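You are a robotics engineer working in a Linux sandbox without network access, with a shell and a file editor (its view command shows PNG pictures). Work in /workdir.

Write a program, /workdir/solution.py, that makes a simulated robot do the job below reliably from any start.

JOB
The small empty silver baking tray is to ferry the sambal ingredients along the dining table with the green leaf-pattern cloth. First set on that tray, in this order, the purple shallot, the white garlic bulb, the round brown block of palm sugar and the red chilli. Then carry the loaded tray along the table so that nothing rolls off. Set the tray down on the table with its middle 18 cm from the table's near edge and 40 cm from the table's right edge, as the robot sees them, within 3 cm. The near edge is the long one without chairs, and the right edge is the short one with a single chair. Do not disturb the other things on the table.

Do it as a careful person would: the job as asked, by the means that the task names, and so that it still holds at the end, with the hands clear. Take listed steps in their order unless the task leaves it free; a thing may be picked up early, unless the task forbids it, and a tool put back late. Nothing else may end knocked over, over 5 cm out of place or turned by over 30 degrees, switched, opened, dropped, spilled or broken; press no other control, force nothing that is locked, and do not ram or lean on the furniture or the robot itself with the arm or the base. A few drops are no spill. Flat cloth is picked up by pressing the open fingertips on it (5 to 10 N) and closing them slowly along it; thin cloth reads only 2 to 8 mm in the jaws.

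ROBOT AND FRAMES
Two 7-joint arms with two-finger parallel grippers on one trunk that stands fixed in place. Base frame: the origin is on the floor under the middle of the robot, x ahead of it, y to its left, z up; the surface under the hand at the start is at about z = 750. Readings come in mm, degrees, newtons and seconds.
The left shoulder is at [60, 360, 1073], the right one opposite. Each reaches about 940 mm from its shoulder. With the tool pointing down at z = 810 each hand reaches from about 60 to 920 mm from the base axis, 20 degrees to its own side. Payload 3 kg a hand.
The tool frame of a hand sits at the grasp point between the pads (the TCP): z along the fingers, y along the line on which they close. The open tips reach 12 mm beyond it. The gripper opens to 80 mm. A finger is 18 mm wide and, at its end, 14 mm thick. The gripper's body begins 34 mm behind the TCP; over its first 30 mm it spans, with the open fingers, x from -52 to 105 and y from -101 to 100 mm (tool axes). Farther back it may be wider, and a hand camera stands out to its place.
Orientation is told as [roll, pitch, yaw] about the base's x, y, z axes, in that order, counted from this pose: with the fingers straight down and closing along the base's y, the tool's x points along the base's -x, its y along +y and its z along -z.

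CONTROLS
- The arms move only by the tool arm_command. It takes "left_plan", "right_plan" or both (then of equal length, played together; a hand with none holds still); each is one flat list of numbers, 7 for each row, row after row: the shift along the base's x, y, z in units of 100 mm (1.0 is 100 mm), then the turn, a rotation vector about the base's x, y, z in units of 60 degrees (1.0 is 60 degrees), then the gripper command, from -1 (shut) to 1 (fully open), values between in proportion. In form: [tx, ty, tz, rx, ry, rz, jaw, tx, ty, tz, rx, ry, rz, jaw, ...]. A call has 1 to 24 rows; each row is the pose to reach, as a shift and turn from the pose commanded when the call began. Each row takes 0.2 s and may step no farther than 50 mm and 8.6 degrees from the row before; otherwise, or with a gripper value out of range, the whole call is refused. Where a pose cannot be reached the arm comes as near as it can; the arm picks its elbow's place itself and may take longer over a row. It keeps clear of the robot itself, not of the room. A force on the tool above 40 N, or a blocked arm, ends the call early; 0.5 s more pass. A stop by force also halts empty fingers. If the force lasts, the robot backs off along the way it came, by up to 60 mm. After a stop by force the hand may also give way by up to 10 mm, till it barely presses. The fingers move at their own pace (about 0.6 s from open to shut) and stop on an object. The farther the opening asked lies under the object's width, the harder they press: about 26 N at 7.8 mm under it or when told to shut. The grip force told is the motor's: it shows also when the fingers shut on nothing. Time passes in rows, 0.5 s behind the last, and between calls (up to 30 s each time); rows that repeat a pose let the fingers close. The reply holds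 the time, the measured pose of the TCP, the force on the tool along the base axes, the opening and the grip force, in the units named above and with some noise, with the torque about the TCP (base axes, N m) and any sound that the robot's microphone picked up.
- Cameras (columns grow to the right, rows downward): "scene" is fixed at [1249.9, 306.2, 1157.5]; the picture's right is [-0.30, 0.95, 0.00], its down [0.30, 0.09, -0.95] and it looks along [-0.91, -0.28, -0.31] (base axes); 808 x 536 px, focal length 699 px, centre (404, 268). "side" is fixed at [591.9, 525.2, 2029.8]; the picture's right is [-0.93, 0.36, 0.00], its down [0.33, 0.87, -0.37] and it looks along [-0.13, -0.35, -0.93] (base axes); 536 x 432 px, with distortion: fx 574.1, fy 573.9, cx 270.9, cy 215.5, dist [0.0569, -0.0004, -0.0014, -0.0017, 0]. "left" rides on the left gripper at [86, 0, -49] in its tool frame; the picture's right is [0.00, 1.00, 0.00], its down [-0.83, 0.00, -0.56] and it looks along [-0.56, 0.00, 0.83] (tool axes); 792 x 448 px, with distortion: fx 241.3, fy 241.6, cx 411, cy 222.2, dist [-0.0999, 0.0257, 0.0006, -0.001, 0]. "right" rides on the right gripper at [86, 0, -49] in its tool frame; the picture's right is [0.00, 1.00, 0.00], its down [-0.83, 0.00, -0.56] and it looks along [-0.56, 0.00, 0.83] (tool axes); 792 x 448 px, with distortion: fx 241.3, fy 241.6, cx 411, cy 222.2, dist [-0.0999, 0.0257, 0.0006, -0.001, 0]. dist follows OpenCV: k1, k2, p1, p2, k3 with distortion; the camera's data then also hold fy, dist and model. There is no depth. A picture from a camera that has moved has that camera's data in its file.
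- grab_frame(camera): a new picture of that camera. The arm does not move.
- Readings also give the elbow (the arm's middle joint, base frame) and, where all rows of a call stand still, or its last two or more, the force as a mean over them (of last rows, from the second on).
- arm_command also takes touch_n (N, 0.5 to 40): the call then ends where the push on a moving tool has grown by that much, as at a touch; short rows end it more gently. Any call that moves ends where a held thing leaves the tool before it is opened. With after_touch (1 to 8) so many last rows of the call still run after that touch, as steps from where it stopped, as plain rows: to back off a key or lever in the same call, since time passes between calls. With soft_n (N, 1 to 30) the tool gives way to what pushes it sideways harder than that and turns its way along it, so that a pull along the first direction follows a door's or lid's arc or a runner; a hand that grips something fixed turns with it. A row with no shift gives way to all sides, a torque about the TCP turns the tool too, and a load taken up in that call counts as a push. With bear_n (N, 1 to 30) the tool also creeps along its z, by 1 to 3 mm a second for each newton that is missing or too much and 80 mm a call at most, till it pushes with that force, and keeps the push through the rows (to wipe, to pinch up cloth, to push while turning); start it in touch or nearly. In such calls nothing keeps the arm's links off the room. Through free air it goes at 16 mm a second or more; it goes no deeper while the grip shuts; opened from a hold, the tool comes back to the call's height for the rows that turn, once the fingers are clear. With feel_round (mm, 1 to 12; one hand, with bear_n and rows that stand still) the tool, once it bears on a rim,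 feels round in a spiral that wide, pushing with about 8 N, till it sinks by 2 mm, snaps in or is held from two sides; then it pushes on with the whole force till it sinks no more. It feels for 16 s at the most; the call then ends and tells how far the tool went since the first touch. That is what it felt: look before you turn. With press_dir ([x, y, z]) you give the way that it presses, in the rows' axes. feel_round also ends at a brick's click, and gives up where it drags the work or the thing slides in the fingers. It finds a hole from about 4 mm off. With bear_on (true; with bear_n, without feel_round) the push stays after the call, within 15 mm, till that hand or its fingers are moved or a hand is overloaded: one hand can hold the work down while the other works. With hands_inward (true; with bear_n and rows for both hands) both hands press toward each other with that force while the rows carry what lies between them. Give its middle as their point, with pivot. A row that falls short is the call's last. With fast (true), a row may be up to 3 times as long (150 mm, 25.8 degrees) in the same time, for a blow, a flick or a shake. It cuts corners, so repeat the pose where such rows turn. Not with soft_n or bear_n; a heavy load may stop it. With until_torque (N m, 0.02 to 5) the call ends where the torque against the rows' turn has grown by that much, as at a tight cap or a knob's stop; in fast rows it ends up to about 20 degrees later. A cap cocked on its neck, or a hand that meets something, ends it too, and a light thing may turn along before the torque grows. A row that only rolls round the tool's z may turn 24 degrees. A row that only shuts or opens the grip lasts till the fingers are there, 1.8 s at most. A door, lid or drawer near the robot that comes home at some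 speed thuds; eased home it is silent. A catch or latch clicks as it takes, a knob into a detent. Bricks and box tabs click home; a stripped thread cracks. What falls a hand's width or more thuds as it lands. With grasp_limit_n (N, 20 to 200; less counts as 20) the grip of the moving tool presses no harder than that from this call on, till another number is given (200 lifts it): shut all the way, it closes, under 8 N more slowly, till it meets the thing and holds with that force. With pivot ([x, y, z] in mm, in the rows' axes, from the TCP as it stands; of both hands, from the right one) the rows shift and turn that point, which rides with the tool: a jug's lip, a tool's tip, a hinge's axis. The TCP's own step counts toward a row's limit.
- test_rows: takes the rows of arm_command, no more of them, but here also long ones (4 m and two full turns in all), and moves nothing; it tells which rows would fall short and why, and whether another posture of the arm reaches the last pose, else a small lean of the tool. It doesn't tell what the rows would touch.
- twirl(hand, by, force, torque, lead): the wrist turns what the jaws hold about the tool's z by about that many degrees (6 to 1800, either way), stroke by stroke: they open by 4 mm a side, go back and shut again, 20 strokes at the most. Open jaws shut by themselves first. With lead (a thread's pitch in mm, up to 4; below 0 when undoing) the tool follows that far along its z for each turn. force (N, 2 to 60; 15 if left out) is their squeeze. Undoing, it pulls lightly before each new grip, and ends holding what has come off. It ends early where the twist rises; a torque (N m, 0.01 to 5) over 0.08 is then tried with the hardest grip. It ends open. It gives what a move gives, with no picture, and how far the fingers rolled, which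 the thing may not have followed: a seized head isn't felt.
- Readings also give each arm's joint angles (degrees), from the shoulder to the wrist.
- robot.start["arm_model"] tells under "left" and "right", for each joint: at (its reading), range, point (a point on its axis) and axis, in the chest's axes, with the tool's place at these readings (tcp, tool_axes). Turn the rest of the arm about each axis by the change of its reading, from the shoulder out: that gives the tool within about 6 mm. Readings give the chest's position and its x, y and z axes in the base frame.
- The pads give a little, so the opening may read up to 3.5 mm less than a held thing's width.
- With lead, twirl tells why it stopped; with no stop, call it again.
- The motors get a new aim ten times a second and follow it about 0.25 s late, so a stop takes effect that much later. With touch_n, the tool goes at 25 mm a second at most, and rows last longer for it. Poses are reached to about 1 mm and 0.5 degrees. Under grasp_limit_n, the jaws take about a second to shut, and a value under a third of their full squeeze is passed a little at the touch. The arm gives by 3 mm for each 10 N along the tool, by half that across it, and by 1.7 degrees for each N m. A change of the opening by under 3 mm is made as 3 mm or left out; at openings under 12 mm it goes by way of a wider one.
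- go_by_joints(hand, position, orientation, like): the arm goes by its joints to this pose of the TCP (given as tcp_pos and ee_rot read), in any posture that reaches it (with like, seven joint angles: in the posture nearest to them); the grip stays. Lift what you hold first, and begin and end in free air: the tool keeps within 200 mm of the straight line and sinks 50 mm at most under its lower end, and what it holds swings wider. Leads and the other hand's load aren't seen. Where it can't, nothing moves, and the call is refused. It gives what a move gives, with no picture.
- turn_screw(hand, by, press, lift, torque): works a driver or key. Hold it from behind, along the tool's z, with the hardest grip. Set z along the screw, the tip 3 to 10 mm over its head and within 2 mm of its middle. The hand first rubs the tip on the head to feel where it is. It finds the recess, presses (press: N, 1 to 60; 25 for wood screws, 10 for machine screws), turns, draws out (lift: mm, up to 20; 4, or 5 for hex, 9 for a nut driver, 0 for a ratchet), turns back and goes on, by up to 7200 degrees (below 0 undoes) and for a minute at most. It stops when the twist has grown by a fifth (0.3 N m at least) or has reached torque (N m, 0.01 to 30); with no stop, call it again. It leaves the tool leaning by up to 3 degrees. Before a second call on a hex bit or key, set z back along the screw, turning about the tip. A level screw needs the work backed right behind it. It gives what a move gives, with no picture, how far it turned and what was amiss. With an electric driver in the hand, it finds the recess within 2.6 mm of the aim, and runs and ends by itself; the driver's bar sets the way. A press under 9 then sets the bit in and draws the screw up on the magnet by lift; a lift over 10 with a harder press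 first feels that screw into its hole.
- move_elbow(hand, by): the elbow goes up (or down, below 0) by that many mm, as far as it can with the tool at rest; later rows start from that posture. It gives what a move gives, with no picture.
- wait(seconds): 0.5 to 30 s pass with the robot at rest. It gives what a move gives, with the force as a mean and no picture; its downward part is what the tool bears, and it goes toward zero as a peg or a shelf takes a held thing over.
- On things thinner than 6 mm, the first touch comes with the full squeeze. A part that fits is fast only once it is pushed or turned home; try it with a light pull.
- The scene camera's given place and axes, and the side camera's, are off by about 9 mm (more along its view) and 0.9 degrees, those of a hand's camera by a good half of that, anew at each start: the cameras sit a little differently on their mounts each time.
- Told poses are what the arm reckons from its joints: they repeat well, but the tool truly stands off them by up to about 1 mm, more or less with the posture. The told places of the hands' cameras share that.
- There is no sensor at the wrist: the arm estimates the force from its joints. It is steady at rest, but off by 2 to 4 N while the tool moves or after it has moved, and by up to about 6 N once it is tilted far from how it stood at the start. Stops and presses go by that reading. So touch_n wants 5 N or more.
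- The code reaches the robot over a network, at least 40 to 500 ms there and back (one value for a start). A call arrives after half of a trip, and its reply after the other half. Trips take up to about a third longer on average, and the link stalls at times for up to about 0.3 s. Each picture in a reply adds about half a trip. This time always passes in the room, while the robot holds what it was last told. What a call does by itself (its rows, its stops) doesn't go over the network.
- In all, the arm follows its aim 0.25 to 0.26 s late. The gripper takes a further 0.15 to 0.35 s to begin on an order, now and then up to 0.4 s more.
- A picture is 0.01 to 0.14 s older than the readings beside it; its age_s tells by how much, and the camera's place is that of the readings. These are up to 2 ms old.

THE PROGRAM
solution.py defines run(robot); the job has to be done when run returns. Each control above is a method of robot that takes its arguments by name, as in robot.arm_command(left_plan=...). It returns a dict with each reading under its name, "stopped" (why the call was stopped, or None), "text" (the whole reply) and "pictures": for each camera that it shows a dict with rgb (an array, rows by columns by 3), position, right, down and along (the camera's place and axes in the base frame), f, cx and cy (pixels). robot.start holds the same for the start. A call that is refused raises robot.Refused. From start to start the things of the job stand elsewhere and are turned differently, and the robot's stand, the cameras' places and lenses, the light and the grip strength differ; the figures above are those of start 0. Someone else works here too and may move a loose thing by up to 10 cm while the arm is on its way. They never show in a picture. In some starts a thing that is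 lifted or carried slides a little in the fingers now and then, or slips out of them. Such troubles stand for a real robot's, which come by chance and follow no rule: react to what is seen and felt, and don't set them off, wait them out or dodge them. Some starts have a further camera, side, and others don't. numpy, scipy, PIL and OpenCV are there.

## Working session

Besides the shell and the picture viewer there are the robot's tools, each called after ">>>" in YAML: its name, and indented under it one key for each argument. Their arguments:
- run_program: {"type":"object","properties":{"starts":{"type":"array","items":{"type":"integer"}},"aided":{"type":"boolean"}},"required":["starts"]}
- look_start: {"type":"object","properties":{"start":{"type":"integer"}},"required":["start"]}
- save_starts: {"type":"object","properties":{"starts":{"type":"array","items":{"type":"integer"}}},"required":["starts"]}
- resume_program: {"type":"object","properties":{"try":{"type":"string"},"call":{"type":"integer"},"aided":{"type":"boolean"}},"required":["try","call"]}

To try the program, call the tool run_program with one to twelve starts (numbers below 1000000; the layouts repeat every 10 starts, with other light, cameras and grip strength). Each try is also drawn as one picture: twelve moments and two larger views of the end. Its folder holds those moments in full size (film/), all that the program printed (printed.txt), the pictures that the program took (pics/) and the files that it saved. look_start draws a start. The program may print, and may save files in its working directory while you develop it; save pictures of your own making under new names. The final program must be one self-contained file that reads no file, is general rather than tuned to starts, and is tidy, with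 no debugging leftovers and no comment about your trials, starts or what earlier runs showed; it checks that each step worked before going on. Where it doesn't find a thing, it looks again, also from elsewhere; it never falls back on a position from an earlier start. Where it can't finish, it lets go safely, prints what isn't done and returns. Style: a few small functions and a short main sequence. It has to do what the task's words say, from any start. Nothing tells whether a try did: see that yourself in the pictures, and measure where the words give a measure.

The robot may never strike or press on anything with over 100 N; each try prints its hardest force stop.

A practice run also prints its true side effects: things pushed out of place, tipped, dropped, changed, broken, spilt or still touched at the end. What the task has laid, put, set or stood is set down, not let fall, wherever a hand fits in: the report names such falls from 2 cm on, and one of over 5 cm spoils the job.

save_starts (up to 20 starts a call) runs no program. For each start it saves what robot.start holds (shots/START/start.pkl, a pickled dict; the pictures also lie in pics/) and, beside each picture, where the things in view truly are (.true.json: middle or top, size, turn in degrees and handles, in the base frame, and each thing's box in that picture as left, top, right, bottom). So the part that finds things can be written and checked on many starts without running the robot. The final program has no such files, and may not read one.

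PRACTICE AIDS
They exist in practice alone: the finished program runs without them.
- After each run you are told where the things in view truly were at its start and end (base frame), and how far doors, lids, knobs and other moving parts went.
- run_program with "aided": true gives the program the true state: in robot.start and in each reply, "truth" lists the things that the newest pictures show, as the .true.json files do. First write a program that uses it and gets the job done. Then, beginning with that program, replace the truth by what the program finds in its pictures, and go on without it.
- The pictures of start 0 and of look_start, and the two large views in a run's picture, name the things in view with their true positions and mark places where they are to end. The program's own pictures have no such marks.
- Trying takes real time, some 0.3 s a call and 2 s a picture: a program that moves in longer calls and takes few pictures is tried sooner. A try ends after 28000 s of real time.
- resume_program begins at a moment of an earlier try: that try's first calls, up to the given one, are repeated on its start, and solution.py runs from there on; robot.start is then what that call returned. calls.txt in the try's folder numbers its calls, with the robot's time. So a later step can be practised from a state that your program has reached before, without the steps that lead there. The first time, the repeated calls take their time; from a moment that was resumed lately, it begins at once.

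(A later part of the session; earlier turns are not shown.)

```bash
cd /workdir && cat src/b_act.py
```

```text
# ---------------------------------------------------------------- moving

def steps(start, end, step):
    """How many rows it takes from some poses to others."""
    shift, swing = np.linalg.norm((end - start).reshape(-1, 2, 3), axis=2).max(0)
    return int(np.ceil(max(shift / step, swing / 7.3, 1)))


def line(start, end, step):
    return np.linspace(start, end, steps(start, end, step) + 1)[1:]


class Arms:
    """The robot's two hands, with their newest readings."""

    def __init__(self, robot):
        self.robot, self.reading = robot, robot.start
        self.jaws = dict.fromkeys(HANDS, 80)

    def poses(self, hands):
        return np.array([np.r_[self.reading[hand + "_tcp_pos"], self.reading[hand + "_ee_rot"]] for hand in hands])

    def level(self, hands):
        return self.poses(hands)[:, 2].min()

    def opening(self, hand):
        return self.reading[hand + "_opening"]

    def holding(self, hands):
        """Those of the hands that are shut on something."""
        return tuple(hand for hand in hands if self.jaws[hand] == 0 and self.opening(hand) > 2)

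    def rows(self, hands, path):
        plans = {}
        for hand, start, poses in zip(hands, self.poses(hands), np.swapaxes(path, 0, 1)):
            turns = Rotation.from_matrix([tool_axes(pose) @ tool_axes(start).T for pose in poses]).as_rotvec(degrees=True)
            rows = np.c_[(poses - start)[:, :3] / 100, turns / 60, np.full(len(poses), self.jaws[hand] / 40 - 1)]
            plans[hand + "_plan"] = rows.ravel().tolist()
        return plans

    def reaches(self, hands, path):
        answer = self.robot.test_rows(**self.rows(hands, path))
        return not any(f"{hand} hand would fall short" in answer for hand in hands)

    def follow(self, hands, path, **options):
        """Play a path of poses as rows. False if the move was stopped."""
        for first in range(0, len(path), 24):
            self.reading = self.robot.arm_command(**self.rows(hands, path[first:first + 24]), **options)
            if self.reading["stopped"]:
                return False
        return True

    def move(self, hands, poses, step=44, **options):
        return self.follow(hands, line(self.poses(hands), poses, step), **options)

    def grip(self, hands, opening, **options):
        self.jaws.update(dict.fromkeys(hands, min(opening, 80)))
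        self.follow(hands, [self.poses(hands)] * 2, **options)

    def rise(self, hands, level):
        poses = self.poses(hands)
        if self.level(hands) < level - 2:
            self.move(hands, raised(poses, np.maximum(level - poses[:, 2], 0)), 25)

    def lower(self, hands, level, beyond, step):
        """Go straight down to a touch, at most so far beyond the level; an early one has to show twice. Gives the height left."""
        end = raised(self.poses(hands), level - beyond - self.level(hands))
        for force in (5, 8):
            self.move(hands, end, step, touch_n=force)
            if self.level(hands) < level + 4:
                break
        return self.level(hands) - level


# ---------------------------------------------------------------- the scene

class Heights:
    """How high things stand, on a 2 mm grid. The heights fall off around them, so that nearness counts too."""

    def __init__(self, top, points):
        self.map = np.full((500, 1000), top, np.float32)
        np.maximum.at(self.map, self.cells(points), points[:, 2])
        for i, fall in enumerate([0] + 16 * [7]):
            near = cv2.getStructuringElement(cv2.MORPH_CROSS if i % 2 else cv2.MORPH_RECT, (3, 3))
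            self.map = np.maximum(self.map, cv2.dilate(self.map, near) - fall)

    def cells(self, points):
        return tuple(np.clip(np.round((points[:, :2] - (200, -1000)) / 2).astype(int), 0, np.array(self.map.shape) - 1).T)

    def overlap(self, poses, shapes):
        """How far each point of the tools' shapes would have to rise from the poses to be clear."""
        points = np.vstack([pose[:3] + shape @ tool_axes(pose).T for pose, shape in zip(poses, shapes)])
        return self.map[self.cells(points)] - points[:, 2]


class Scene:
    """What is known of the table and the things on it."""

    def __init__(self, arms):
        self.arms, self.mounts = arms, dict.fromkeys(HANDS, np.zeros(6))
        self.table, self.clutter, self.places = None, None, {}
        self.dropped = None  # a thing that has slipped out, to be taken up again wherever it fell
        self.misses = []  # the poses at which a hand met something unforeseen or gripped nothing
        self.in_doubt = True  # whether the table has to be looked over before anything is taken

    def look(self, hand):
        arms, half = self.arms, self.arms.opening(hand) / 2
        blinds = [*gripper_boxes(2 * half)[:-1]] + [np.array([(-half, -half, -25), (half, half, 25)]) for _ in arms.holding([hand])]
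        picture = arms.robot.grab_frame(camera=hand)["pictures"][hand]
        return View(picture, hand, arms.poses([hand])[0], blinds, self.mounts[hand], self.table)

    def survey(self, shift):
        """Look the whole table over with both cameras, from outlooks shifted by so much. Gives the things that don't show."""
        arms, views, missing = self.arms, [], []
        arms.rise(HANDS, 960)
        for poses in OUTLOOKS + np.r_[shift, 0, 0, 0]:
            if not arms.move(HANDS, poses):
                raise Unfinished("something is in the arms' way")
            views += [self.look(hand) for hand in HANDS]
        if self.table is None:
            self.mounts, top = calibrate(views)
            for view in views:
                view.remount(self.mounts[view.hand])
            self.table = find_table(views, top)
            for view in views:
                view.table = self.table
        ground = placed(grid((-20, 0), (560, 1400), 0, 2), self.table)
        for name in ("tray", *ORDER):
            place = self.locate(name, views, ground)
            if place is None:
                missing.append(name)
            else:
                self.note(name, place)
        self.clutter = relief(views, self.table)
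        for name, place in self.places.items():
            hull = cv2.convexHull(placed(THINGS[name].outline, place)[:, :2].astype(np.float32))
            self.clutter = self.clutter[[cv2.pointPolygonTest(hull, (x, y), True) < -25 for x, y, _ in self.clutter]]
        return missing

    def search(self):
        """Survey the table, again from elsewhere until everything is found."""
        for shift in ((0, 0, 0), (-50, 30, 50), (0, -30, -40)):
            missing = self.survey(shift)
            self.in_doubt = bool(missing)
            if not missing:
                return
        raise Unfinished(f"the {missing[0]} can't be found")

    def locate(self, name, views, ground):
        """A thing's place: near its last one, or else anywhere on the ground or the tray. None if it doesn't show."""
        thing, last = THINGS[name], self.places.get(name)

        def fit(start):
            on_tray = name != "tray" and self.in_tray(start)
            place, quality = refine(views, ON_TRAY.get(name, thing) if on_tray else thing,
                                    np.r_[start[:2], self.table[2] + TRAY_FLOOR * on_tray, start[3]])
            if last is not None:
                place[3] = last[3] + wrap(place[3] - last[3], thing.period)
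                quality += 0.1 * agree(place, last, 9)
            return place, quality

        fits = [] if last is None else [fit(last)]
        if not fits or fits[0][1] < thing.sure + 0.25:
            starts = likely_places(views, thing, ground)
            if name in ON_TRAY and "tray" in self.places:
                floor = placed(grid(18 - TRAY_INSIDE, TRAY_INSIDE - 18, TRAY_FLOOR, 2), self.places["tray"])
                starts += likely_places(views, ON_TRAY[name], floor)
            fits += map(fit, starts)
        place, quality = max(fits, key=lambda found: found[1], default=(None, 0))
        return place if quality >= thing.sure else None

    def confirm(self, hands, name):
        """Whether a thing still stands where it was. If it doesn't seem to, it is looked for from higher up."""
        before, reach = self.places[name], 260 if name == "tray" else 180
        ground = grid(before[:2] - reach, before[:2] + reach, self.table[2], 2)
        for lift in (0, 90, 60):
            self.arms.rise(hands, self.arms.level(hands) + lift)
            place = self.locate(name, [self.look(hand) for hand in hands], ground)
            close = self.arms.level(hands) < self.table[2] + HOVER - 20
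            if place is not None and (not close or agree(place, before, 9)):
                if not close or name != "tray":  # from close by too little of the tray shows to measure it
                    self.note(name, place)
                return close or agree(place, before, 5)
        self.in_doubt = True
        return False

    def note(self, name, place):
        """Take a thing's new place; what lies on it has come along."""
        for other in self.load(name):
            before, rider = self.places[name], self.places[other]
            self.places[other] = np.r_[placed(within(rider[:3], before), place), rider[3] + place[3] - before[3]]
        self.places[name] = place

    def in_tray(self, points):
        return "tray" in self.places and (abs(within(points[..., :3], self.places["tray"])[..., :2]) < TRAY_INSIDE).all()

    def load(self, name):
        """The things that lie on this one."""
        return [other for other, place in self.places.items() if name == "tray" != other and self.in_tray(place)]

    def heights(self, *without):
        things = [placed(solid(name), place) for name, place in self.places.items() if name not in without]
        return Heights(self.table[2], np.vstack([self.clutter, *things]))

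    def goal(self):
        return placed((*GOAL, 0), self.table)

    def home(self, name):
        """Whether the tray stands at the goal, or another thing wholly on it."""
        if name == "tray":
            return np.linalg.norm(self.places[name][:2] - self.goal()[:2]) < GOAL_SLACK
        return self.in_tray(placed(0.7 * THINGS[name].outline, self.places[name]))

    def astray(self, names):
        return [name for name in names if name not in self.places or name == self.dropped or not self.home(name)]


# ---------------------------------------------------------------- planning

# A way to hold a thing: its extra cost, the hands, their grasp points in the thing's frame and their attitude counted from it.
Grip = namedtuple("Grip", "cost hands points pitch yaw")
# A way to move it: the grip, the poses to take it and to leave it at, and the rule that gives the places to leave it at.
Plan = namedtuple("Plan", "cost grip start end targets")


def grips(name):
    """The tray is held by both end walls, staggered for the grippers to pass each other; by one alone it sags."""
    for pitch in (0, -8, -16, -24, 12):
        z = THINGS[name].hold + 0.1 * abs(pitch)
        if name == "tray":
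            yield from (Grip(0, HANDS, ((98, y, z), (-98, -y, z)), pitch, -90) for y in (-48, 48))
        points = {"tray": (-98, 98), "chilli": (0, -20, 18)}.get(name, [0])
        yaws = {"tray": (-90, 90), "chilli": (0, 180)}.get(name, [0])
        yield from (Grip(0.5 * abs(x), (hand,), ((x, 0, z),), pitch, yaw) for hand, x, yaw in product(HANDS, points, yaws))


def tool_poses(grip, place, skew=0):
    return np.array([[*point, 0, grip.pitch, wrap(place[3] + grip.yaw + skew)] for point in placed(grip.points, place)])


def open_width(name, skew):
    return round(min(THINGS[name].width + 20 + 0.45 * abs(wrap(skew, THINGS[name].period)), 80))


def grasps(name, grip, place):
    """The choices for taking a thing: a round one under any yaw, the chilli also askew, for the fingers to turn it square."""
    skews = {"tray": [0], "chilli": sorted(range(-48, 49, 12), key=abs)}.get(name, range(0, 360, 15))
    return [(0.25 * abs(wrap(skew, THINGS[name].period)), tool_poses(grip, place, skew), repeat(underside(open_width(name, skew))))
            for skew in skews]


def laden(name, grip):
    """The underside of each gripper together with that of the thing in it."""
    return [np.vstack([underside(THINGS[name].width + 12), (solid(name)[::3] * [1, 1, 0] - pose[:3]) @ tool_axes(pose)])
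            for pose in tool_poses(grip, np.zeros(4))]


def strain(hand, pose, now):
    """The cost of a pose: an outstretched arm, a lean and a long way there. Infinite out of reach."""
    along = tool_axes(pose)[:, 2]
    arm = SHOULDERS[hand] - pose[:3] + 209 * along
    stretch = np.hypot(arm @ along, np.linalg.norm(arm - arm @ along * along) - 88)
    if stretch > 712 or not YAW_RANGES[hand][0] <= pose[5] <= YAW_RANGES[hand][1]:
        return np.inf
    way = 0.004 * np.linalg.norm((pose - now)[:2]) + 0.02 * np.linalg.norm((pose - now)[3:])
    return 0.3 * max(stretch - 690, 0) + 0.3 * abs(pose[4]) + 0.01 * abs(pose[5]) + way


def cheapest(scene, hands, choices, heights):
    """The cost and poses of the best of the choices, which come as (extra cost, poses, shapes), the cheap ones first."""
    best, now = (np.inf, None), scene.arms.poses(hands)
    for extra, poses, shapes in choices:
        if extra >= best[0]:
            break
        cost = extra + np.mean(list(map(strain, hands, poses, now)))
        if cost < best[0]:
            cost += 0.7 * np.linalg.norm(heights.overlap(poses, shapes).clip(0))
            cost += 25 * sum(agree(poses[0], miss, 10) for miss in scene.misses)
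            best = min(best, (cost, poses), key=lambda choice: choice[0])
    return best


def best_release(scene, name, grip, places, heights):
    """The cost and poses of the best of the places to leave a thing at."""
    shapes = laden(name, grip)
    return cheapest(scene, grip.hands, ((extra, tool_poses(grip, place), shapes) for extra, place in places), heights)


def destinations(scene, name):
    """The tray goes to the goal as it is turned; the others go to their spots on it, or as near to them as they can."""
    tray = scene.places["tray"]
    if name == "tray":
        return [(0, np.r_[scene.goal(), tray[3]])]
    tray = np.r_[tray[:3], wrap(tray[3] + 90, 180) - 90]
    spots = np.mgrid[-130:131:10, -130:131:10].reshape(2, -1).T + SPOTS[name]
    choices = [(0.8 * np.linalg.norm(spot - SPOTS[name]) + 0.1 * abs(wrap(yaw - 90, THINGS[name].period / 2)),
                np.r_[placed((*spot, TRAY_FLOOR), tray), tray[3] + yaw])
               for spot in spots if (abs(spot) < TRAY_INSIDE - 12).all() for yaw in range(0, 360, 15)]
    return sorted(choices, key=lambda choice: choice[0])


def halfway(scene, name):
    """Places on the table that both hands reach, to hand a thing over."""
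    near, _, top, _ = scene.table
    return [(0, np.array([near + x, y, top, scene.places[name][3] + yaw])) for x, y in product((110, 150), range(-150, 151, 50))
            for yaw in ([0] if name == "tray" else range(0, 360, 30))]


def plans(scene, name):
    """The ways to move a thing to its destination or, at a higher cost, halfway there; the best first."""
    here, there = scene.heights(name), scene.heights(name, *scene.load(name))
    picks = {grip: cheapest(scene, grip.hands, grasps(name, grip, scene.places[name]), here) for grip in grips(name)}
    ways, onward = [], 0
    for targets in (destinations, halfway):
        places = targets(scene, name)
        puts = {grip: best_release(scene, name, grip, places, there) for grip in picks}
        ways += [Plan(grip.cost + picks[grip][0] + cost + onward, grip, picks[grip][1], end, targets)
                 for grip, (cost, end) in puts.items()]
        onward = 15 + min(grip.cost + cost for grip, (cost, _) in puts.items())
    return sorted((way for way in ways if way.cost < np.inf), key=lambda way: way.cost)


# ---------------------------------------------------------------- handling

def travel(arms, hands, targets, heights, shapes, clearance, step=40):
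    """Go to the targets, or as far over them as the clearance asks, rising over what stands in the way. False if short of them."""
    start = arms.poses(hands)
    path = np.array([start, *line(start, targets, step / 2)])
    path[..., 2] += maximum_filter1d([max(heights.overlap(poses, shapes).max() + clearance, 0) for poses in path], 3)[:, None]
    corners = [start, *path[:-1:2], path[-1]]
    arms.follow(hands, np.vstack([line(a, b, step + 4) for a, b in zip(corners, corners[1:])]))
    return abs(arms.poses(hands) - targets)[:, :2].max() < 5


def park(arms, hands):
    poses = np.array([PARKED[hand] for hand in hands])
    if hands and abs(arms.poses(hands) - poses).max() > 20:
        arms.rise(hands, 960)
        arms.move(hands, poses)


def prepare(scene, name):
    """The best plan that its arms can follow once an idle one is out of the way."""
    for plan in plans(scene, name):
        park(scene.arms, [hand for hand in HANDS if hand not in plan.grip.hands])
        path = [raised(poses, height) for poses in (plan.start, plan.end) for height in (HOVER, 0, 60)]
        if scene.arms.reaches(plan.grip.hands, path):
            return plan
    raise Unfinished(f"the {name} is out of reach")


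def take(scene, name, plan):
    """Come down on a thing, looking at it again on the way, and grip it. False if it isn't held."""
    arms, thing, grip, hands, poses = scene.arms, THINGS[name], plan.grip, plan.grip.hands, plan.start
    planned = scene.places[name]
    skew = poses[0, 5] - grip.yaw - planned[3]
    arms.jaws.update(dict.fromkeys(hands, open_width(name, skew)))
    fingers = repeat(underside(open_width(name, skew)))
    for height in [HOVER] if name == "tray" else [HOVER, max(thing.profile.values()) + 32]:
        arrived = travel(arms, hands, raised(poses, height - thing.hold), scene.heights(), fingers, 15)
        scene.confirm(hands, name)
        if not arrived or scene.in_doubt or not agree(scene.places[name], planned, 14):
            return False
        poses = tool_poses(grip, scene.places[name], skew)
    travel(arms, hands, raised(poses, 45), scene.heights(), fingers, 15)
    thin = thing.width < 20  # taken with the tips just over what they feel under it
    if arms.lower(hands, poses[0, 2], 10 * thin, 3) < 6:
        if thin:
            arms.move(hands, raised(arms.poses(hands), 3))
        arms.grip(hands, 0, grasp_limit_n=200 if name == "tray" else 20)
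        if all(0.5 * thing.width < arms.opening(hand) < thing.width + 14 for hand in hands):
            return True
    scene.misses.append(poses[0])
    scene.in_doubt = True
    return False


def carry(scene, name, grip, poses):
    """Take the held thing low over the table to just above the poses. False if it doesn't get there."""
    clearance, step = (30, 16) if name == "tray" else (18, 30)
    arrived = travel(scene.arms, grip.hands, poses, scene.heights(name, *scene.load(name)), laden(name, grip), clearance, step)
    return arrived and scene.arms.holding(grip.hands) == grip.hands


def bring(scene, name, plan):
    """Lower the held thing onto the best of its targets, or else back where it was. False if it has slipped from a hand."""
    arms, grip, hands = scene.arms, plan.grip, plan.grip.hands
    onto_tray = name != "tray" and plan.targets is destinations
    for slack in (10, 10, 15, 20, 25) if onto_tray else (20, 25):  # an early touch that keeps showing: it has slid in the fingers
        _, poses = best_release(scene, name, grip, plan.targets(scene, name), scene.heights(name, *scene.load(name)))
        if poses is None or scene.in_doubt or arms.holding(hands) != hands:
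            break
        if carry(scene, name, grip, poses) and (not onto_tray or scene.confirm(hands, "tray")):
            if arms.lower(hands, poses[0, 2], 8, 2) < slack:
                return arms.holding(hands) == hands
            scene.misses.append(poses[0])
    if arms.holding(hands) == hands:
        carry(scene, name, grip, plan.start)
    if arms.holding(hands):
        arms.lower(arms.holding(hands), plan.start[0, 2], 8, 2)
    return arms.holding(hands) == hands


def let_go(scene, hands):
    """Open the fingers just enough and draw the hands up."""
    arms = scene.arms
    if arms.jaws[hands[0]] == 0:
        arms.grip(hands, max(map(arms.opening, hands)) + 14)
    arms.rise(hands, scene.table[2] + HOVER + 10)


def transfer(scene, name):
    """One attempt to move a thing to where it belongs, with a look at how it went."""
    scene.dropped = None
    plan = prepare(scene, name)
    grip, hands = plan.grip, plan.grip.hands
    if not take(scene, name, plan):
        let_go(scene, hands)
        return
    if not bring(scene, name, plan):
        scene.dropped, scene.in_doubt = name, True
    pose = scene.arms.poses(hands)[0]
    yaw = pose[5] - grip.yaw
    scene.note(name, np.r_[(pose[:3] - turn(yaw) @ grip.points[0])[:2], scene.places[name][2], yaw])
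    let_go(scene, hands)
    if not scene.in_doubt:
        scene.confirm(hands, name)


def finish(scene, names):
    """Bring the things to where they belong, in order, until a fresh look over the table shows them all there."""
    for _ in range(ATTEMPTS):
        if scene.in_doubt or not scene.astray(names):
            scene.search()
        if not scene.astray(names):
            return
        transfer(scene, scene.astray(names)[0])
    raise Unfinished("too many attempts have failed")


def run(robot):
    scene, everything = Scene(Arms(robot)), (*ORDER, "tray")
    try:
        finish(scene, ORDER)
        finish(scene, everything)
    except (Unfinished, robot.Refused) as trouble:
        print(f"Not done, as {trouble}. Not in place: {', '.join(scene.astray(everything))}.")
    park(scene.arms, HANDS)
```

```bash
cd /workdir && cat dev/rand.txt | tail -100; cat src/y_faults.py; cat src/z_debug.py; cat dev/odd.py
```

```text
0 0 0
1 1 0
2 0 0
3 10 0
        chilli     ('left',) (0, 0) 25 [673.5  39.2 763.4   0.    0.  -16.8] skew 48 o 10 -> [502.2 218.3 767.4   0.    0.    0. ] o -0 [-52.   0.] d 0.9s
4 1 1
5 1 1
6 1 0
7 0 0
8 1 0
9 1 0
10 0 0
11 1 0
12 0 0
13 1 0
14 1 0
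15 1 2
16 1 0
17 1 0
18 0 0
19 1 0
20 1 0
21 0 0
22 0 0
23 0 0
24 0 0
25 1 0
26 0 0
27 1 0
28 0 0
29 1 0
30 0 0
31 1 0
32 0 0
33 1 0
34 0 0
35 1 2
36 0 0
37 1 0
38 0 0
39 1 0
40 0 0
41 1 0
42 0 0
43 1 0
44 0 0
45 1 1
46 1 0
47 0 1
48 0 0
49 1 0
50 0 1
51 0 0
52 0 0
53 1 0
54 1 0
55 1 1
56 1 0
57 0 0
58 1 0
59 1 0
60 0 0
61 0 0
62 1 0
63 0 0
64 1 1
65 0 0
66 1 0
67 1 0
68 1 0
69 0 0
70 0 0
71 1 0
72 0 0
73 0 0
74 0 0
75 1 0
76 0 1
77 1 0
78 0 0
79 0 0


# ---- fault injection (practice only)
_rng = None
_prepare0, _carry0 = prepare, carry
_done = set()
def prepare(scene, name):
    global _rng
    if _rng is None: _rng = np.random.default_rng(int(abs(scene.table.sum()) * 1000) % 100000)
    if ('m', name) not in _done and _rng.random() < 0.4:
        _done.add(('m', name)); who = name if _rng.random() < 0.6 else 'tray'
        a, d = _rng.uniform(0, 7), _rng.uniform(25, 100)
        scene.note(who, scene.places[who] + [d * np.cos(a), d * np.sin(a), 0, _rng.uniform(-10, 10)]); _say('FAULT False belief', who, round(d))
    return _prepare0(scene, name)
def carry(scene, name, grip, poses):
    if ('s', name) in _done or _rng.random() > 0.55: return _carry0(scene, name, grip, poses)
    _done.add(('s', name)); arms = scene.arms; follow = arms.follow
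    def part(hands, path, **k):
        n = max(2, int(len(path) * _rng.uniform(0.2, 1.1))); follow(hands, path[:n], **k)
        h = (hands[_rng.integers(len(hands))],); _say('FAULT False slip', name, h, arms.poses(h))
        arms.follow = follow; arms.grip(h, arms.opening(h[0]) + 25); arms.rise(hands, arms.level(hands) + (0 if name == 'tray' else 25)); arms.grip(h, 0)
    arms.follow = part
    return _carry0(scene, name, grip, poses)


# ---- debugging
import pickle, time as _time
np.set_printoptions(suppress=True, linewidth=200, precision=1)
_NM = {'shallot': 'shallot', 'garlic': 'garlic bulb', 'palm sugar': 'palm sugar block', 'chilli': 'chilli', 'tray': 'cake tin'}
_LOG, _TRUTH, _SHOTS, _S = [], {}, [], {}
def _say(*a):
    _LOG.append(f"[{_S['arms'].reading['time_s']:.0f}] " + ' '.join(str(x) for x in a))
class _Proxy:
    def __init__(s, r): s.r = r; s.start = r.start; s.Refused = r.Refused
    def __getattr__(s, k):
        f = getattr(s.r, k)
        def g(**kw):
            out = f(**kw)
            for t in out.get('truth') or []:
                if 'centre' in t and t['name'] in _NM.values():
                    old = _TRUTH.get(t['name'])
                    if old and np.linalg.norm(np.subtract(old['centre'], t['centre'])) > 4: _say('   TRUTH', t['name'], old['centre'], '->', t['centre'], 'tilt', t.get('tilt'))
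                    _TRUTH[t['name']] = t
            if k == 'arm_command':
                h = [x for x in HANDS if x + '_plan' in kw]
                if out['stopped'] and 'as much as was asked' not in out['stopped']: _say('STOP', out['stopped'], [l for l in out['text'].split('\n') if 'sound' in l.lower() or 'force' in l])
                elif 'sound' in out['text'].lower() or 'thud' in out['text']: _say('SOUND', [l for l in out['text'].split('\n') if 'sound' in l.lower() or 'thud' in l])
                for x in h:
                    if _S['arms'].jaws[x] == 0: _say('     .', x, out[x + '_tcp_pos'], out[x + '_ee_rot'], 'open', out[x + '_opening'], 'F', out[x + '_ft_force'], 'grip', out[x + '_finger_force'], 'touch' if out['stopped'] else '')
            if k == 'test_rows' and 'every row' not in out['text']: _say('TEST', out['text'][:300])
            return out
        return g
_look = Scene.look
def _look2(self, hand):
    v = _look(self, hand); sc = _S['scene']
    _SHOTS.append(dict(jpg=cv2.imencode('.png', v.rgb)[1], pic=dict(position=v.told[0], right=v.told[1][:, 0], down=v.told[1][:, 1], along=v.told[1][:, 2], f=v.focal[0], fy=v.focal[1], cx=v.centre[0], cy=v.centre[1], dist=v.dist), hand=hand, pose=v.pose, opening=self.arms.opening(hand), blinds=v.blinds, truth=dict(_TRUTH), places=dict(sc.places), held=None, time=self.arms.reading['time_s']))
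    v.n = len(_SHOTS) - 1
    return v
Scene.look = _look2
_refine, _Q = refine, []
def refine(views, thing, place):
    r = _refine(views, thing, place); _Q.append(round(r[1], 2)); return r
_locate = Scene.locate
def _locate2(self, name, views, ground):
    _Q.clear(); before = self.places.get(name); p = _locate(self, name, views, ground); t = _TRUTH.get(_NM[name]); ok = p is not None
    _say('  locate', name, f'#{views[0].n}+{len(views)}', ok, p, 'q', [float(q) for q in _Q], 'err', (p[:2] - t['centre'][:2]) if t and ok else '', 'MOVED' if ok and before is not None and np.linalg.norm((p - before)[:2]) > 10 else '')
    return p
Scene.locate = _locate2
_plan = prepare
def prepare(scene, name):
    t = _time.process_time(); r = _plan(scene, name); _say('PLAN', name, round(r.cost, 1), tuple(r.grip)[1:], r.start.ravel(), r.end.ravel(), r.targets.__name__, f'{_time.process_time() - t:.1f}s'); return r
_take = take
def take(scene, name, plan):
    r = _take(scene, name, plan); _say('TAKE', name, r); return r
_bring = bring
def bring(scene, name, plan):
    r = _bring(scene, name, plan); _say('BRING', name, r); return r
_lower = Arms.lower
def _lower2(self, *a):
    r = _lower(self, *a); _say('   lower', a[0][0], round(float(r), 1), 'touch' if self.reading['stopped'] else '', [self.reading[x + '_ft_force'] for x in a[0]]); return r
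Arms.lower = _lower2
_init = Scene.__init__
def _init2(self, arms): _init(self, arms); _S.update(scene=self, arms=arms)
Scene.__init__ = _init2
_run = run
def run(robot):
    try:
        _run(_Proxy(robot))
    finally:
        sc = _S['scene']; _say('END table', sc.table, 'goal', sc.goal() if sc.table is not None else None)
        open('log.txt', 'w').write('\n'.join(_LOG) + '\n')
        pickle.dump(dict(shots=_SHOTS, mounts=sc.mounts, table=sc.table, clutter=sc.clutter), open('shots.pkl', 'wb'))
import sys,re,glob
for d in sorted(glob.glob(f'runs/{sys.argv[1]}_start*'), key=lambda s:int(s.split('start')[1])):
    print('==',d, open(d+'/printed.txt').read().strip()[:300])
    held=None; L=open(d+'/log.txt').read().split('\n'); qs={}
    for l in L:
        if not l.startswith('['): continue
        show=False
        m=re.search(r'TAKE (.*) True',l)
        if m: held=m.group(1)
        if 'BRING' in l: held=None
        if 'False' in l or 'STOP' in l or 'SOUND' in l or 'TEST' in l or 'MOVED' in l: show=True
        m=re.search(r'PLAN \D* ([\d.]+) ',l)
        if m and float(m.group(1))>12: show=True
        m=re.search(r'locate (\D*) #\S+ True .* q \[(.*)\] err (\[(.*)\])?',l)
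        if m:
            q=sorted(map(float,m.group(2).split(','))); qs.setdefault(m.group(1),[]).append(q[-1])
            if m.group(4):
                e=list(map(float,m.group(4).split())); e=(e[0]**2+e[1]**2)**.5
                if e>(17 if m.group(1)=='chilli' else 6): show=True
        m=re.search(r'lower \w+ (\S+)',l)
        if m and abs(float(m.group(1)))>4: show=True
        if 'TRUTH' in l and (held is None or (held!='tray' and held.split()[0] not in l)): show=True
        if show: print('  ',l[:190].replace('time_s',''))
    print('   minq',{k:min(v) for k,v in qs.items()})
```

```bash
cd /workdir && ls runs | tail -8; grep -v '      \. ' runs/013_start52/log.txt | cut -c1-230 | head -120
```

```text
011_start49
012_start43
013_start50
013_start51
013_start52
013_start54
013_start55
013_start58
[18]   locate tray #0+12 True [580.1 143.  750.1  89.9] q [0.12, 0.15, 0.61] err [2.1 1. ] 
[18]   locate shallot #0+12 True [526.6   4.3 750.1   0. ] q [0.19, 0.2, 0.78] err [1.6 1.3] 
[18]   locate garlic #0+12 True [590.4  -6.9 750.1   0. ] q [0.16, 0.18, 0.62] err [1.4 1.1] 
[18]   locate palm sugar #0+12 True [ 831.6 -132.   750.1    0. ] q [0.13, 0.1, 0.68] err [3.6 1. ] 
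[18]   locate chilli #0+12 True [ 664.  -229.2  750.1   62.9] q [0.51] err [-1.  -9.2] 
[36] PLAN shallot 3.7 (('left',), ((0, 0, 16.0),), 0, 0) [526.6   4.3 766.1   0.    0.  -45. ] [628.1 147.9 770.1   0.    0.   14.9] destinations 0.3s
[40]   locate shallot #12+1 True [526.4   4.3 750.1   0. ] q [0.92] err [1.4 1.3] 
[42]   locate shallot #13+1 True [526.6   4.4 750.1   0. ] q [0.86] err [1.6 1.4] 
[48]    lower left -0.3  [[0.7, 0.2, 1.0]]
[50] TAKE shallot True
[50]    TRUTH shallot [527.0, 5.0, 770.0] -> [577.0, 76.0, 811.0] tilt 0
[52] FAULT False slip shallot ('left',) [[577.4  76.2 806.7  -0.2  -0.1 -30. ]]
[52]    TRUTH shallot [577.0, 76.0, 811.0] -> [577.0, 76.0, 774.0] tilt 0
[57] BRING shallot False
[86]   locate tray #14+12 True [580.2 143.2 750.1  90. ] q [0.61] err [2.2 1.2] 
[86]   locate shallot #14+12 True [578.8  77.5 754.1 -29.9] q [0.81] err [1.8 1.5] 
[86]   locate garlic #14+12 True [590.4  -6.7 750.1   0. ] q [0.62] err [1.4 1.3] 
[86]   locate palm sugar #14+12 True [ 831.6 -132.   750.1    0. ] q [0.68] err [3.6 1. ] 
[86]   locate chilli #14+12 True [ 664.4 -229.   750.1   62.7] q [0.52] err [-0.6 -9. ] 
[94] PLAN shallot 4.6 (('left',), ((0, 0, 16.0),), 0, 0) [578.8  77.5 770.1   0.    0.  -74.9] [628.2 148.1 770.1   0.    0.   15. ] destinations 0.2s
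[99]   locate shallot #26+1 True [578.5  76.3 754.1 -29.9] q [0.9] err [1.5 0.3] 
[101]   locate shallot #27+1 True [578.6  76.1 754.1 -29.9] q [0.84] err [1.6 0.1] 
[107]    lower left -0.4  [[-0.8, -0.7, 0.3]]
[109] TAKE shallot True
[109]    TRUTH shallot [579.0, 77.0, 774.0] -> [627.0, 148.0, 792.0] tilt 0
[112]   locate tray #28+1 True [578.7 141.7 750.1  90.8] q [0.42, 0.03, 0.16, 0.31] err [ 0.7 -0.3] 
[112]    TRUTH shallot [627.0, 149.0, 793.0] -> [627.0, 148.0, 774.0] tilt 0
[116]    lower left -0.5 touch [[-1.3, 0.4, -0.9]]
[116] BRING shallot True
[119]   locate shallot #29+1 True [628.3 149.  754.1 -15.1] q [0.86] err [1.3 1. ] 
[119] PLAN garlic 2.2 (('left',), ((0, 0, 19.0),), 0, 0) [590.4  -6.7 769.1   0.    0.  -45. ] [536.2 155.2 773.1   0.    0.  -15. ] destinations 0.2s
[124]   locate garlic #30+1 True [590.6  -7.4 750.1   0. ] q [0.7] err [1.6 0.6] 
[126]   locate garlic #31+1 True [590.9  -7.8 750.1   0. ] q [0.61] err [1.9 0.2] 
[131]    lower left -1.1  [[-0.7, -0.7, -1.1]]
[133] TAKE garlic True
[133]    TRUTH garlic bulb [590.0, -7.0, 774.0] -> [572.0, 48.0, 817.0] tilt 0
[135] FAULT False slip garlic ('left',) [[572.7  47.6 810.8  -0.1  -0.2 -35.2]]
[135]    TRUTH garlic bulb [572.0, 48.0, 817.0] -> [578.0, 72.0, 780.0] tilt 23
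[141] BRING garlic False
[165]   locate tray #32+12 True [579.8 143.4 750.1  90. ] q [0.61] err [1.8 1.4] 
[165]   locate shallot #32+12 True [628.6 149.4 754.1 -15. ] q [0.79] err [1.6 1.4] 
[165]   locate garlic #32+12 True [578.3  70.2 754.1 -35.1] q [0.49, 0.15, 0.18, 0.49, 0.49] err [ 0.3 -1.8] MOVED
[165]   locate palm sugar #32+12 True [ 831.5 -131.6  750.1    0. ] q [0.67] err [3.5 1.4] 
[165]   locate chilli #32+12 True [ 663.9 -229.   750.1   63. ] q [0.51] err [-1.1 -9. ] 
[173] PLAN garlic 2.3 (('left',), ((0, 0, 19.0),), 0, 0) [578.3  70.2 773.1   0.    0.    9.9] [535.8 155.4 773.1   0.    0.   15. ] destinations 0.2s
[177]   locate garlic #44+1 True [578.9  70.3 754.1 -35.1] q [0.65] err [ 0.9 -1.7] 
[179]   locate garlic #45+1 True [580.   70.5 754.1 -35.1] q [0.6] err [ 2.  -1.5] 
[185]    lower left 0.5  [[0.2, 0.3, 0.4]]
[185]    TRUTH shallot [627.0, 148.0, 774.0] -> [609.0, 160.0, 774.0] tilt 0
[185]    TRUTH garlic bulb [578.0, 72.0, 780.0] -> [580.0, 76.0, 781.0] tilt 40
[185]    TRUTH cake tin [578.0, 142.0, 761.0] -> [560.0, 145.0, 761.0] tilt 0
[191] TAKE garlic True
[191]    TRUTH shallot [609.0, 160.0, 774.0] -> [577.0, 240.0, 789.0] tilt 1
[191]    TRUTH garlic bulb [580.0, 76.0, 781.0] -> [536.0, 161.0, 799.0] tilt 40
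[191]    TRUTH cake tin [560.0, 145.0, 761.0] -> [527.0, 233.0, 776.0] tilt 1
[193]   locate tray #46+1 False None q [0.02, 0.01, 0.06, 0.0] err  
[193]    TRUTH shallot [578.0, 240.0, 789.0] -> [579.0, 239.0, 878.0] tilt 4
[193]    TRUTH garlic bulb [536.0, 161.0, 799.0] -> [536.0, 161.0, 889.0] tilt 39
[193]    TRUTH cake tin [528.0, 232.0, 776.0] -> [530.0, 233.0, 863.0] tilt 4
[195]   locate tray #47+1 False None q [0.02, 0.0, 0.0, 0.26] err  
[195]    TRUTH shallot [579.0, 240.0, 877.0] -> [583.0, 231.0, 768.0] tilt 108
[195]    TRUTH garlic bulb [536.0, 161.0, 889.0] -> [536.0, 160.0, 950.0] tilt 42
[195]    TRUTH cake tin [529.0, 233.0, 862.0] -> [529.0, 230.0, 761.0] tilt 0
[198]    TRUTH shallot [583.0, 231.0, 768.0] -> [592.0, 246.0, 768.0] tilt 108
[198]   locate tray #48+1 True [532.5 230.5 750.1  90. ] q [0.04, 0.34, 0.38, 0.86] err [3.5 0.5] MOVED
[198]    TRUTH garlic bulb [536.0, 160.0, 950.0] -> [489.0, 247.0, 800.0] tilt 42
[201]   locate tray #49+1 True [534.8 231.6 750.1  90.2] q [0.37, 0.36, 0.22, 0.37] err [5.8 1.6] 
[201]    TRUTH garlic bulb [489.0, 247.0, 800.0] -> [490.0, 247.0, 781.0] tilt 43
[206]    lower left -1.4 touch [[0.0, 0.0, 0.2]]
[206] BRING garlic True
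[206]    TRUTH shallot [591.0, 245.0, 764.0] -> [580.0, 242.0, 765.0] tilt 76
[206]    TRUTH garlic bulb [490.0, 247.0, 781.0] -> [425.0, 231.0, 763.0] tilt 17
[206]    TRUTH cake tin [529.0, 230.0, 761.0] -> [479.0, 227.0, 761.0] tilt 17
[207]    TRUTH garlic bulb [425.0, 231.0, 763.0] -> [-52.0, 322.0, 29.0] tilt 49
[207]    TRUTH cake tin [479.0, 227.0, 761.0] -> [207.0, 598.0, 23.0] tilt 4
[207] SOUND ['heard: thud, thud, thud']
[209]    TRUTH garlic bulb [-52.0, 322.0, 29.0] -> [-142.0, 285.0, 17.0] tilt 123
[209]    TRUTH cake tin [207.0, 598.0, 23.0] -> [208.0, 598.0, 11.0] tilt 0
[209]   locate garlic #50+1 False None q [0.02, 0.06] err  
[209]    TRUTH garlic bulb [-142.0, 285.0, 17.0] -> [-154.0, 292.0, 17.0] tilt 122
[211]   locate garlic #51+1 False None q [0.02, 0.11, 0.11, 0.11] err  
[213]   locate garlic #52+1 False None q [0.01] err  
[237]   locate tray #53+12 False None q [0.02, 0.06, 0.13, 0.17] err  
[237]   locate shallot #53+12 True [577.3 245.9 754.1 -15. ] q [0.6, 0.19, 0.19, 0.6] err [-2.7  3.9] MOVED
[237]   locate garlic #53+12 False None q [0.05, 0.16, 0.16, 0.18] err  
[237]   locate palm sugar #53+12 True [ 831.4 -131.6  750.1    0. ] q [0.67] err [3.4 1.4] 
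[237]   locate chilli #53+12 True [ 664.  -228.9  750.1   63. ] q [0.5] err [-1.  -8.9] 
[263]   locate tray #65+12 False None q [0.01, 0.07, 0.12, 0.15] err  
[263]   locate shallot #65+12 True [577.1 245.5 754.1 -15. ] q [0.62] err [-2.9  3.5] 
[263]   locate garlic #65+12 False None q [0.0, 0.17, 0.17, 0.17] err  
[263]   locate palm sugar #65+12 True [ 832.  -131.5  750.1    0. ] q [0.66] err [4.  1.5] 
[263]   locate chilli #65+12 True [ 663.9 -230.   750.1   63. ] q [0.45, 0.45] err [ -1.1 -10. ] 
[291]   locate tray #77+12 False None q [0.02, 0.07, 0.11, 0.15] err  
[291]   locate shallot #77+12 True [576.7 246.2 754.1 -15. ] q [0.64] err [-3.3  4.2] 
[291]   locate garlic #77+12 False None q [0.0, 0.15, 0.17, 0.17] err  
[291]   locate palm sugar #77+12 True [ 831.6 -131.6  750.1    0. ] q [0.68] err [3.6 1.4] 
[291]   locate chilli #77+12 True [ 663.8 -228.5  750.1   62.7] q [0.52] err [-1.2 -8.5] 
[302] END table [ 477.2 -629.2  750.1    0. ] goal [ 657.2 -229.2  750.1]
```

```bash
cd /workdir && awk -F'[][]' '$2>=179 && $2<=208' runs/013_start52/log.txt | cut -c1-230; echo; python3 dev/odd.py 013 | grep -v start52 | cut -c1-200 | awk '/== runs\/013_start50/,/== runs\/013_start51/'
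```

```text
[179]   locate garlic #45+1 True [580.   70.5 754.1 -35.1] q [0.6] err [ 2.  -1.5] 
[185]    lower left 0.5  [[0.2, 0.3, 0.4]]
[185]    TRUTH shallot [627.0, 148.0, 774.0] -> [609.0, 160.0, 774.0] tilt 0
[185]    TRUTH garlic bulb [578.0, 72.0, 780.0] -> [580.0, 76.0, 781.0] tilt 40
[185]    TRUTH cake tin [578.0, 142.0, 761.0] -> [560.0, 145.0, 761.0] tilt 0
[185]      . left [580.4, 70.4, 772.6] [-0.3, -0.2, 9.6] open 45.3 F [0.3, 0.2, -0.8] grip 18.6 
[191] TAKE garlic True
[191]    TRUTH shallot [609.0, 160.0, 774.0] -> [577.0, 240.0, 789.0] tilt 1
[191]    TRUTH garlic bulb [580.0, 76.0, 781.0] -> [536.0, 161.0, 799.0] tilt 40
[191]    TRUTH cake tin [560.0, 145.0, 761.0] -> [527.0, 233.0, 776.0] tilt 1
[191]      . left [535.1, 155.6, 790.8] [0.1, 0.0, 0.3] open 45.3 F [0.2, 0.2, -1.7] grip 19.1 
[193]   locate tray #46+1 False None q [0.02, 0.01, 0.06, 0.0] err  
[193]    TRUTH shallot [578.0, 240.0, 789.0] -> [579.0, 239.0, 878.0] tilt 4
[193]    TRUTH garlic bulb [536.0, 161.0, 799.0] -> [536.0, 161.0, 889.0] tilt 39
[193]    TRUTH cake tin [528.0, 232.0, 776.0] -> [530.0, 233.0, 863.0] tilt 4
[193]      . left [535.5, 155.6, 880.5] [0.2, 0.0, 0.4] open 45.3 F [0.6, -1.0, -2.4] grip 18.8 
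[195]   locate tray #47+1 False None q [0.02, 0.0, 0.0, 0.26] err  
[195]    TRUTH shallot [579.0, 240.0, 877.0] -> [583.0, 231.0, 768.0] tilt 108
[195]    TRUTH garlic bulb [536.0, 161.0, 889.0] -> [536.0, 160.0, 950.0] tilt 42
[195]    TRUTH cake tin [529.0, 233.0, 862.0] -> [529.0, 230.0, 761.0] tilt 0
[195]      . left [535.3, 155.3, 941.3] [0.2, -0.1, 0.4] open 43.1 F [0.9, 0.2, -0.2] grip 19.8 
[198]    TRUTH shallot [583.0, 231.0, 768.0] -> [592.0, 246.0, 768.0] tilt 108
[198]   locate tray #48+1 True [532.5 230.5 750.1  90. ] q [0.04, 0.34, 0.38, 0.86] err [3.5 0.5] MOVED
[198]    TRUTH garlic bulb [536.0, 160.0, 950.0] -> [489.0, 247.0, 800.0] tilt 42
[198]      . left [488.7, 242.6, 791.0] [0.0, 0.1, -0.2] open 43.1 F [-0.7, -1.2, -1.0] grip 19.9 
[201]   locate tray #49+1 True [534.8 231.6 750.1  90.2] q [0.37, 0.36, 0.22, 0.37] err [5.8 1.6] 
[201]    TRUTH garlic bulb [489.0, 247.0, 800.0] -> [490.0, 247.0, 781.0] tilt 43
[201]      . left [489.5, 242.7, 771.7] [0.0, 0.1, -0.2] open 42.8 F [0.0, 0.0, 0.2] grip 19.8 touch
[206]    lower left -1.4 touch [[0.0, 0.0, 0.2]]
[206] BRING garlic True
[206]    TRUTH shallot [591.0, 245.0, 764.0] -> [580.0, 242.0, 765.0] tilt 76
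[206]    TRUTH garlic bulb [490.0, 247.0, 781.0] -> [425.0, 231.0, 763.0] tilt 17
[206]    TRUTH cake tin [529.0, 230.0, 761.0] -> [479.0, 227.0, 761.0] tilt 17
[207]    TRUTH garlic bulb [425.0, 231.0, 763.0] -> [-52.0, 322.0, 29.0] tilt 49
[207]    TRUTH cake tin [479.0, 227.0, 761.0] -> [207.0, 598.0, 23.0] tilt 4
[207] SOUND ['heard: thud, thud, thud']

== runs/013_start50 
   [89] FAULT False belief tray 71
   [106]    TRUTH shallot [542.0, 362.0, 774.0] -> [538.0, 379.0, 774.0] tilt 0
   [106]    TRUTH garlic bulb [449.0, 370.0, 778.0] -> [445.0, 384.0, 778.0] tilt 0
   [106]    TRUTH cake tin [493.0, 358.0, 761.0] -> [489.0, 377.0, 761.0] tilt 0
   [109] FAULT False slip palm sugar ('left',) [[536.2 334.3 815.7  -0.1   0.   -9.1]]
   [115] BRING palm sugar False
   [143]   locate tray #22+12 True [490.8 375.7 747.6  95.2] q [0.0, 0.1, 0.16, 0.61] err [ 1.8 -1.3] MOVED
   [143]   locate palm sugar #22+12 True [535.  334.6 751.6  -3. ] q [0.4, 0.13, 0.14, 0.4] err [ 0.  -0.4] MOVED
   [162] STOP stopped in row 15 (left hand): the force on the tool passed its limit at 40 N (the readings are from after the stop); the commanded pose is now the measured one ['left_ft_force: [
   [167]    lower left 4.4 touch [[1.0, 0.5, 0.5]]
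   [178]    lower left 4.1 touch [[0.6, 0.3, -0.2]]
   minq {'tray': 0.41, 'shallot': 0.5, 'garlic': 0.37, 'palm sugar': 0.4, 'chilli': 0.53}
== runs/013_start51 
```

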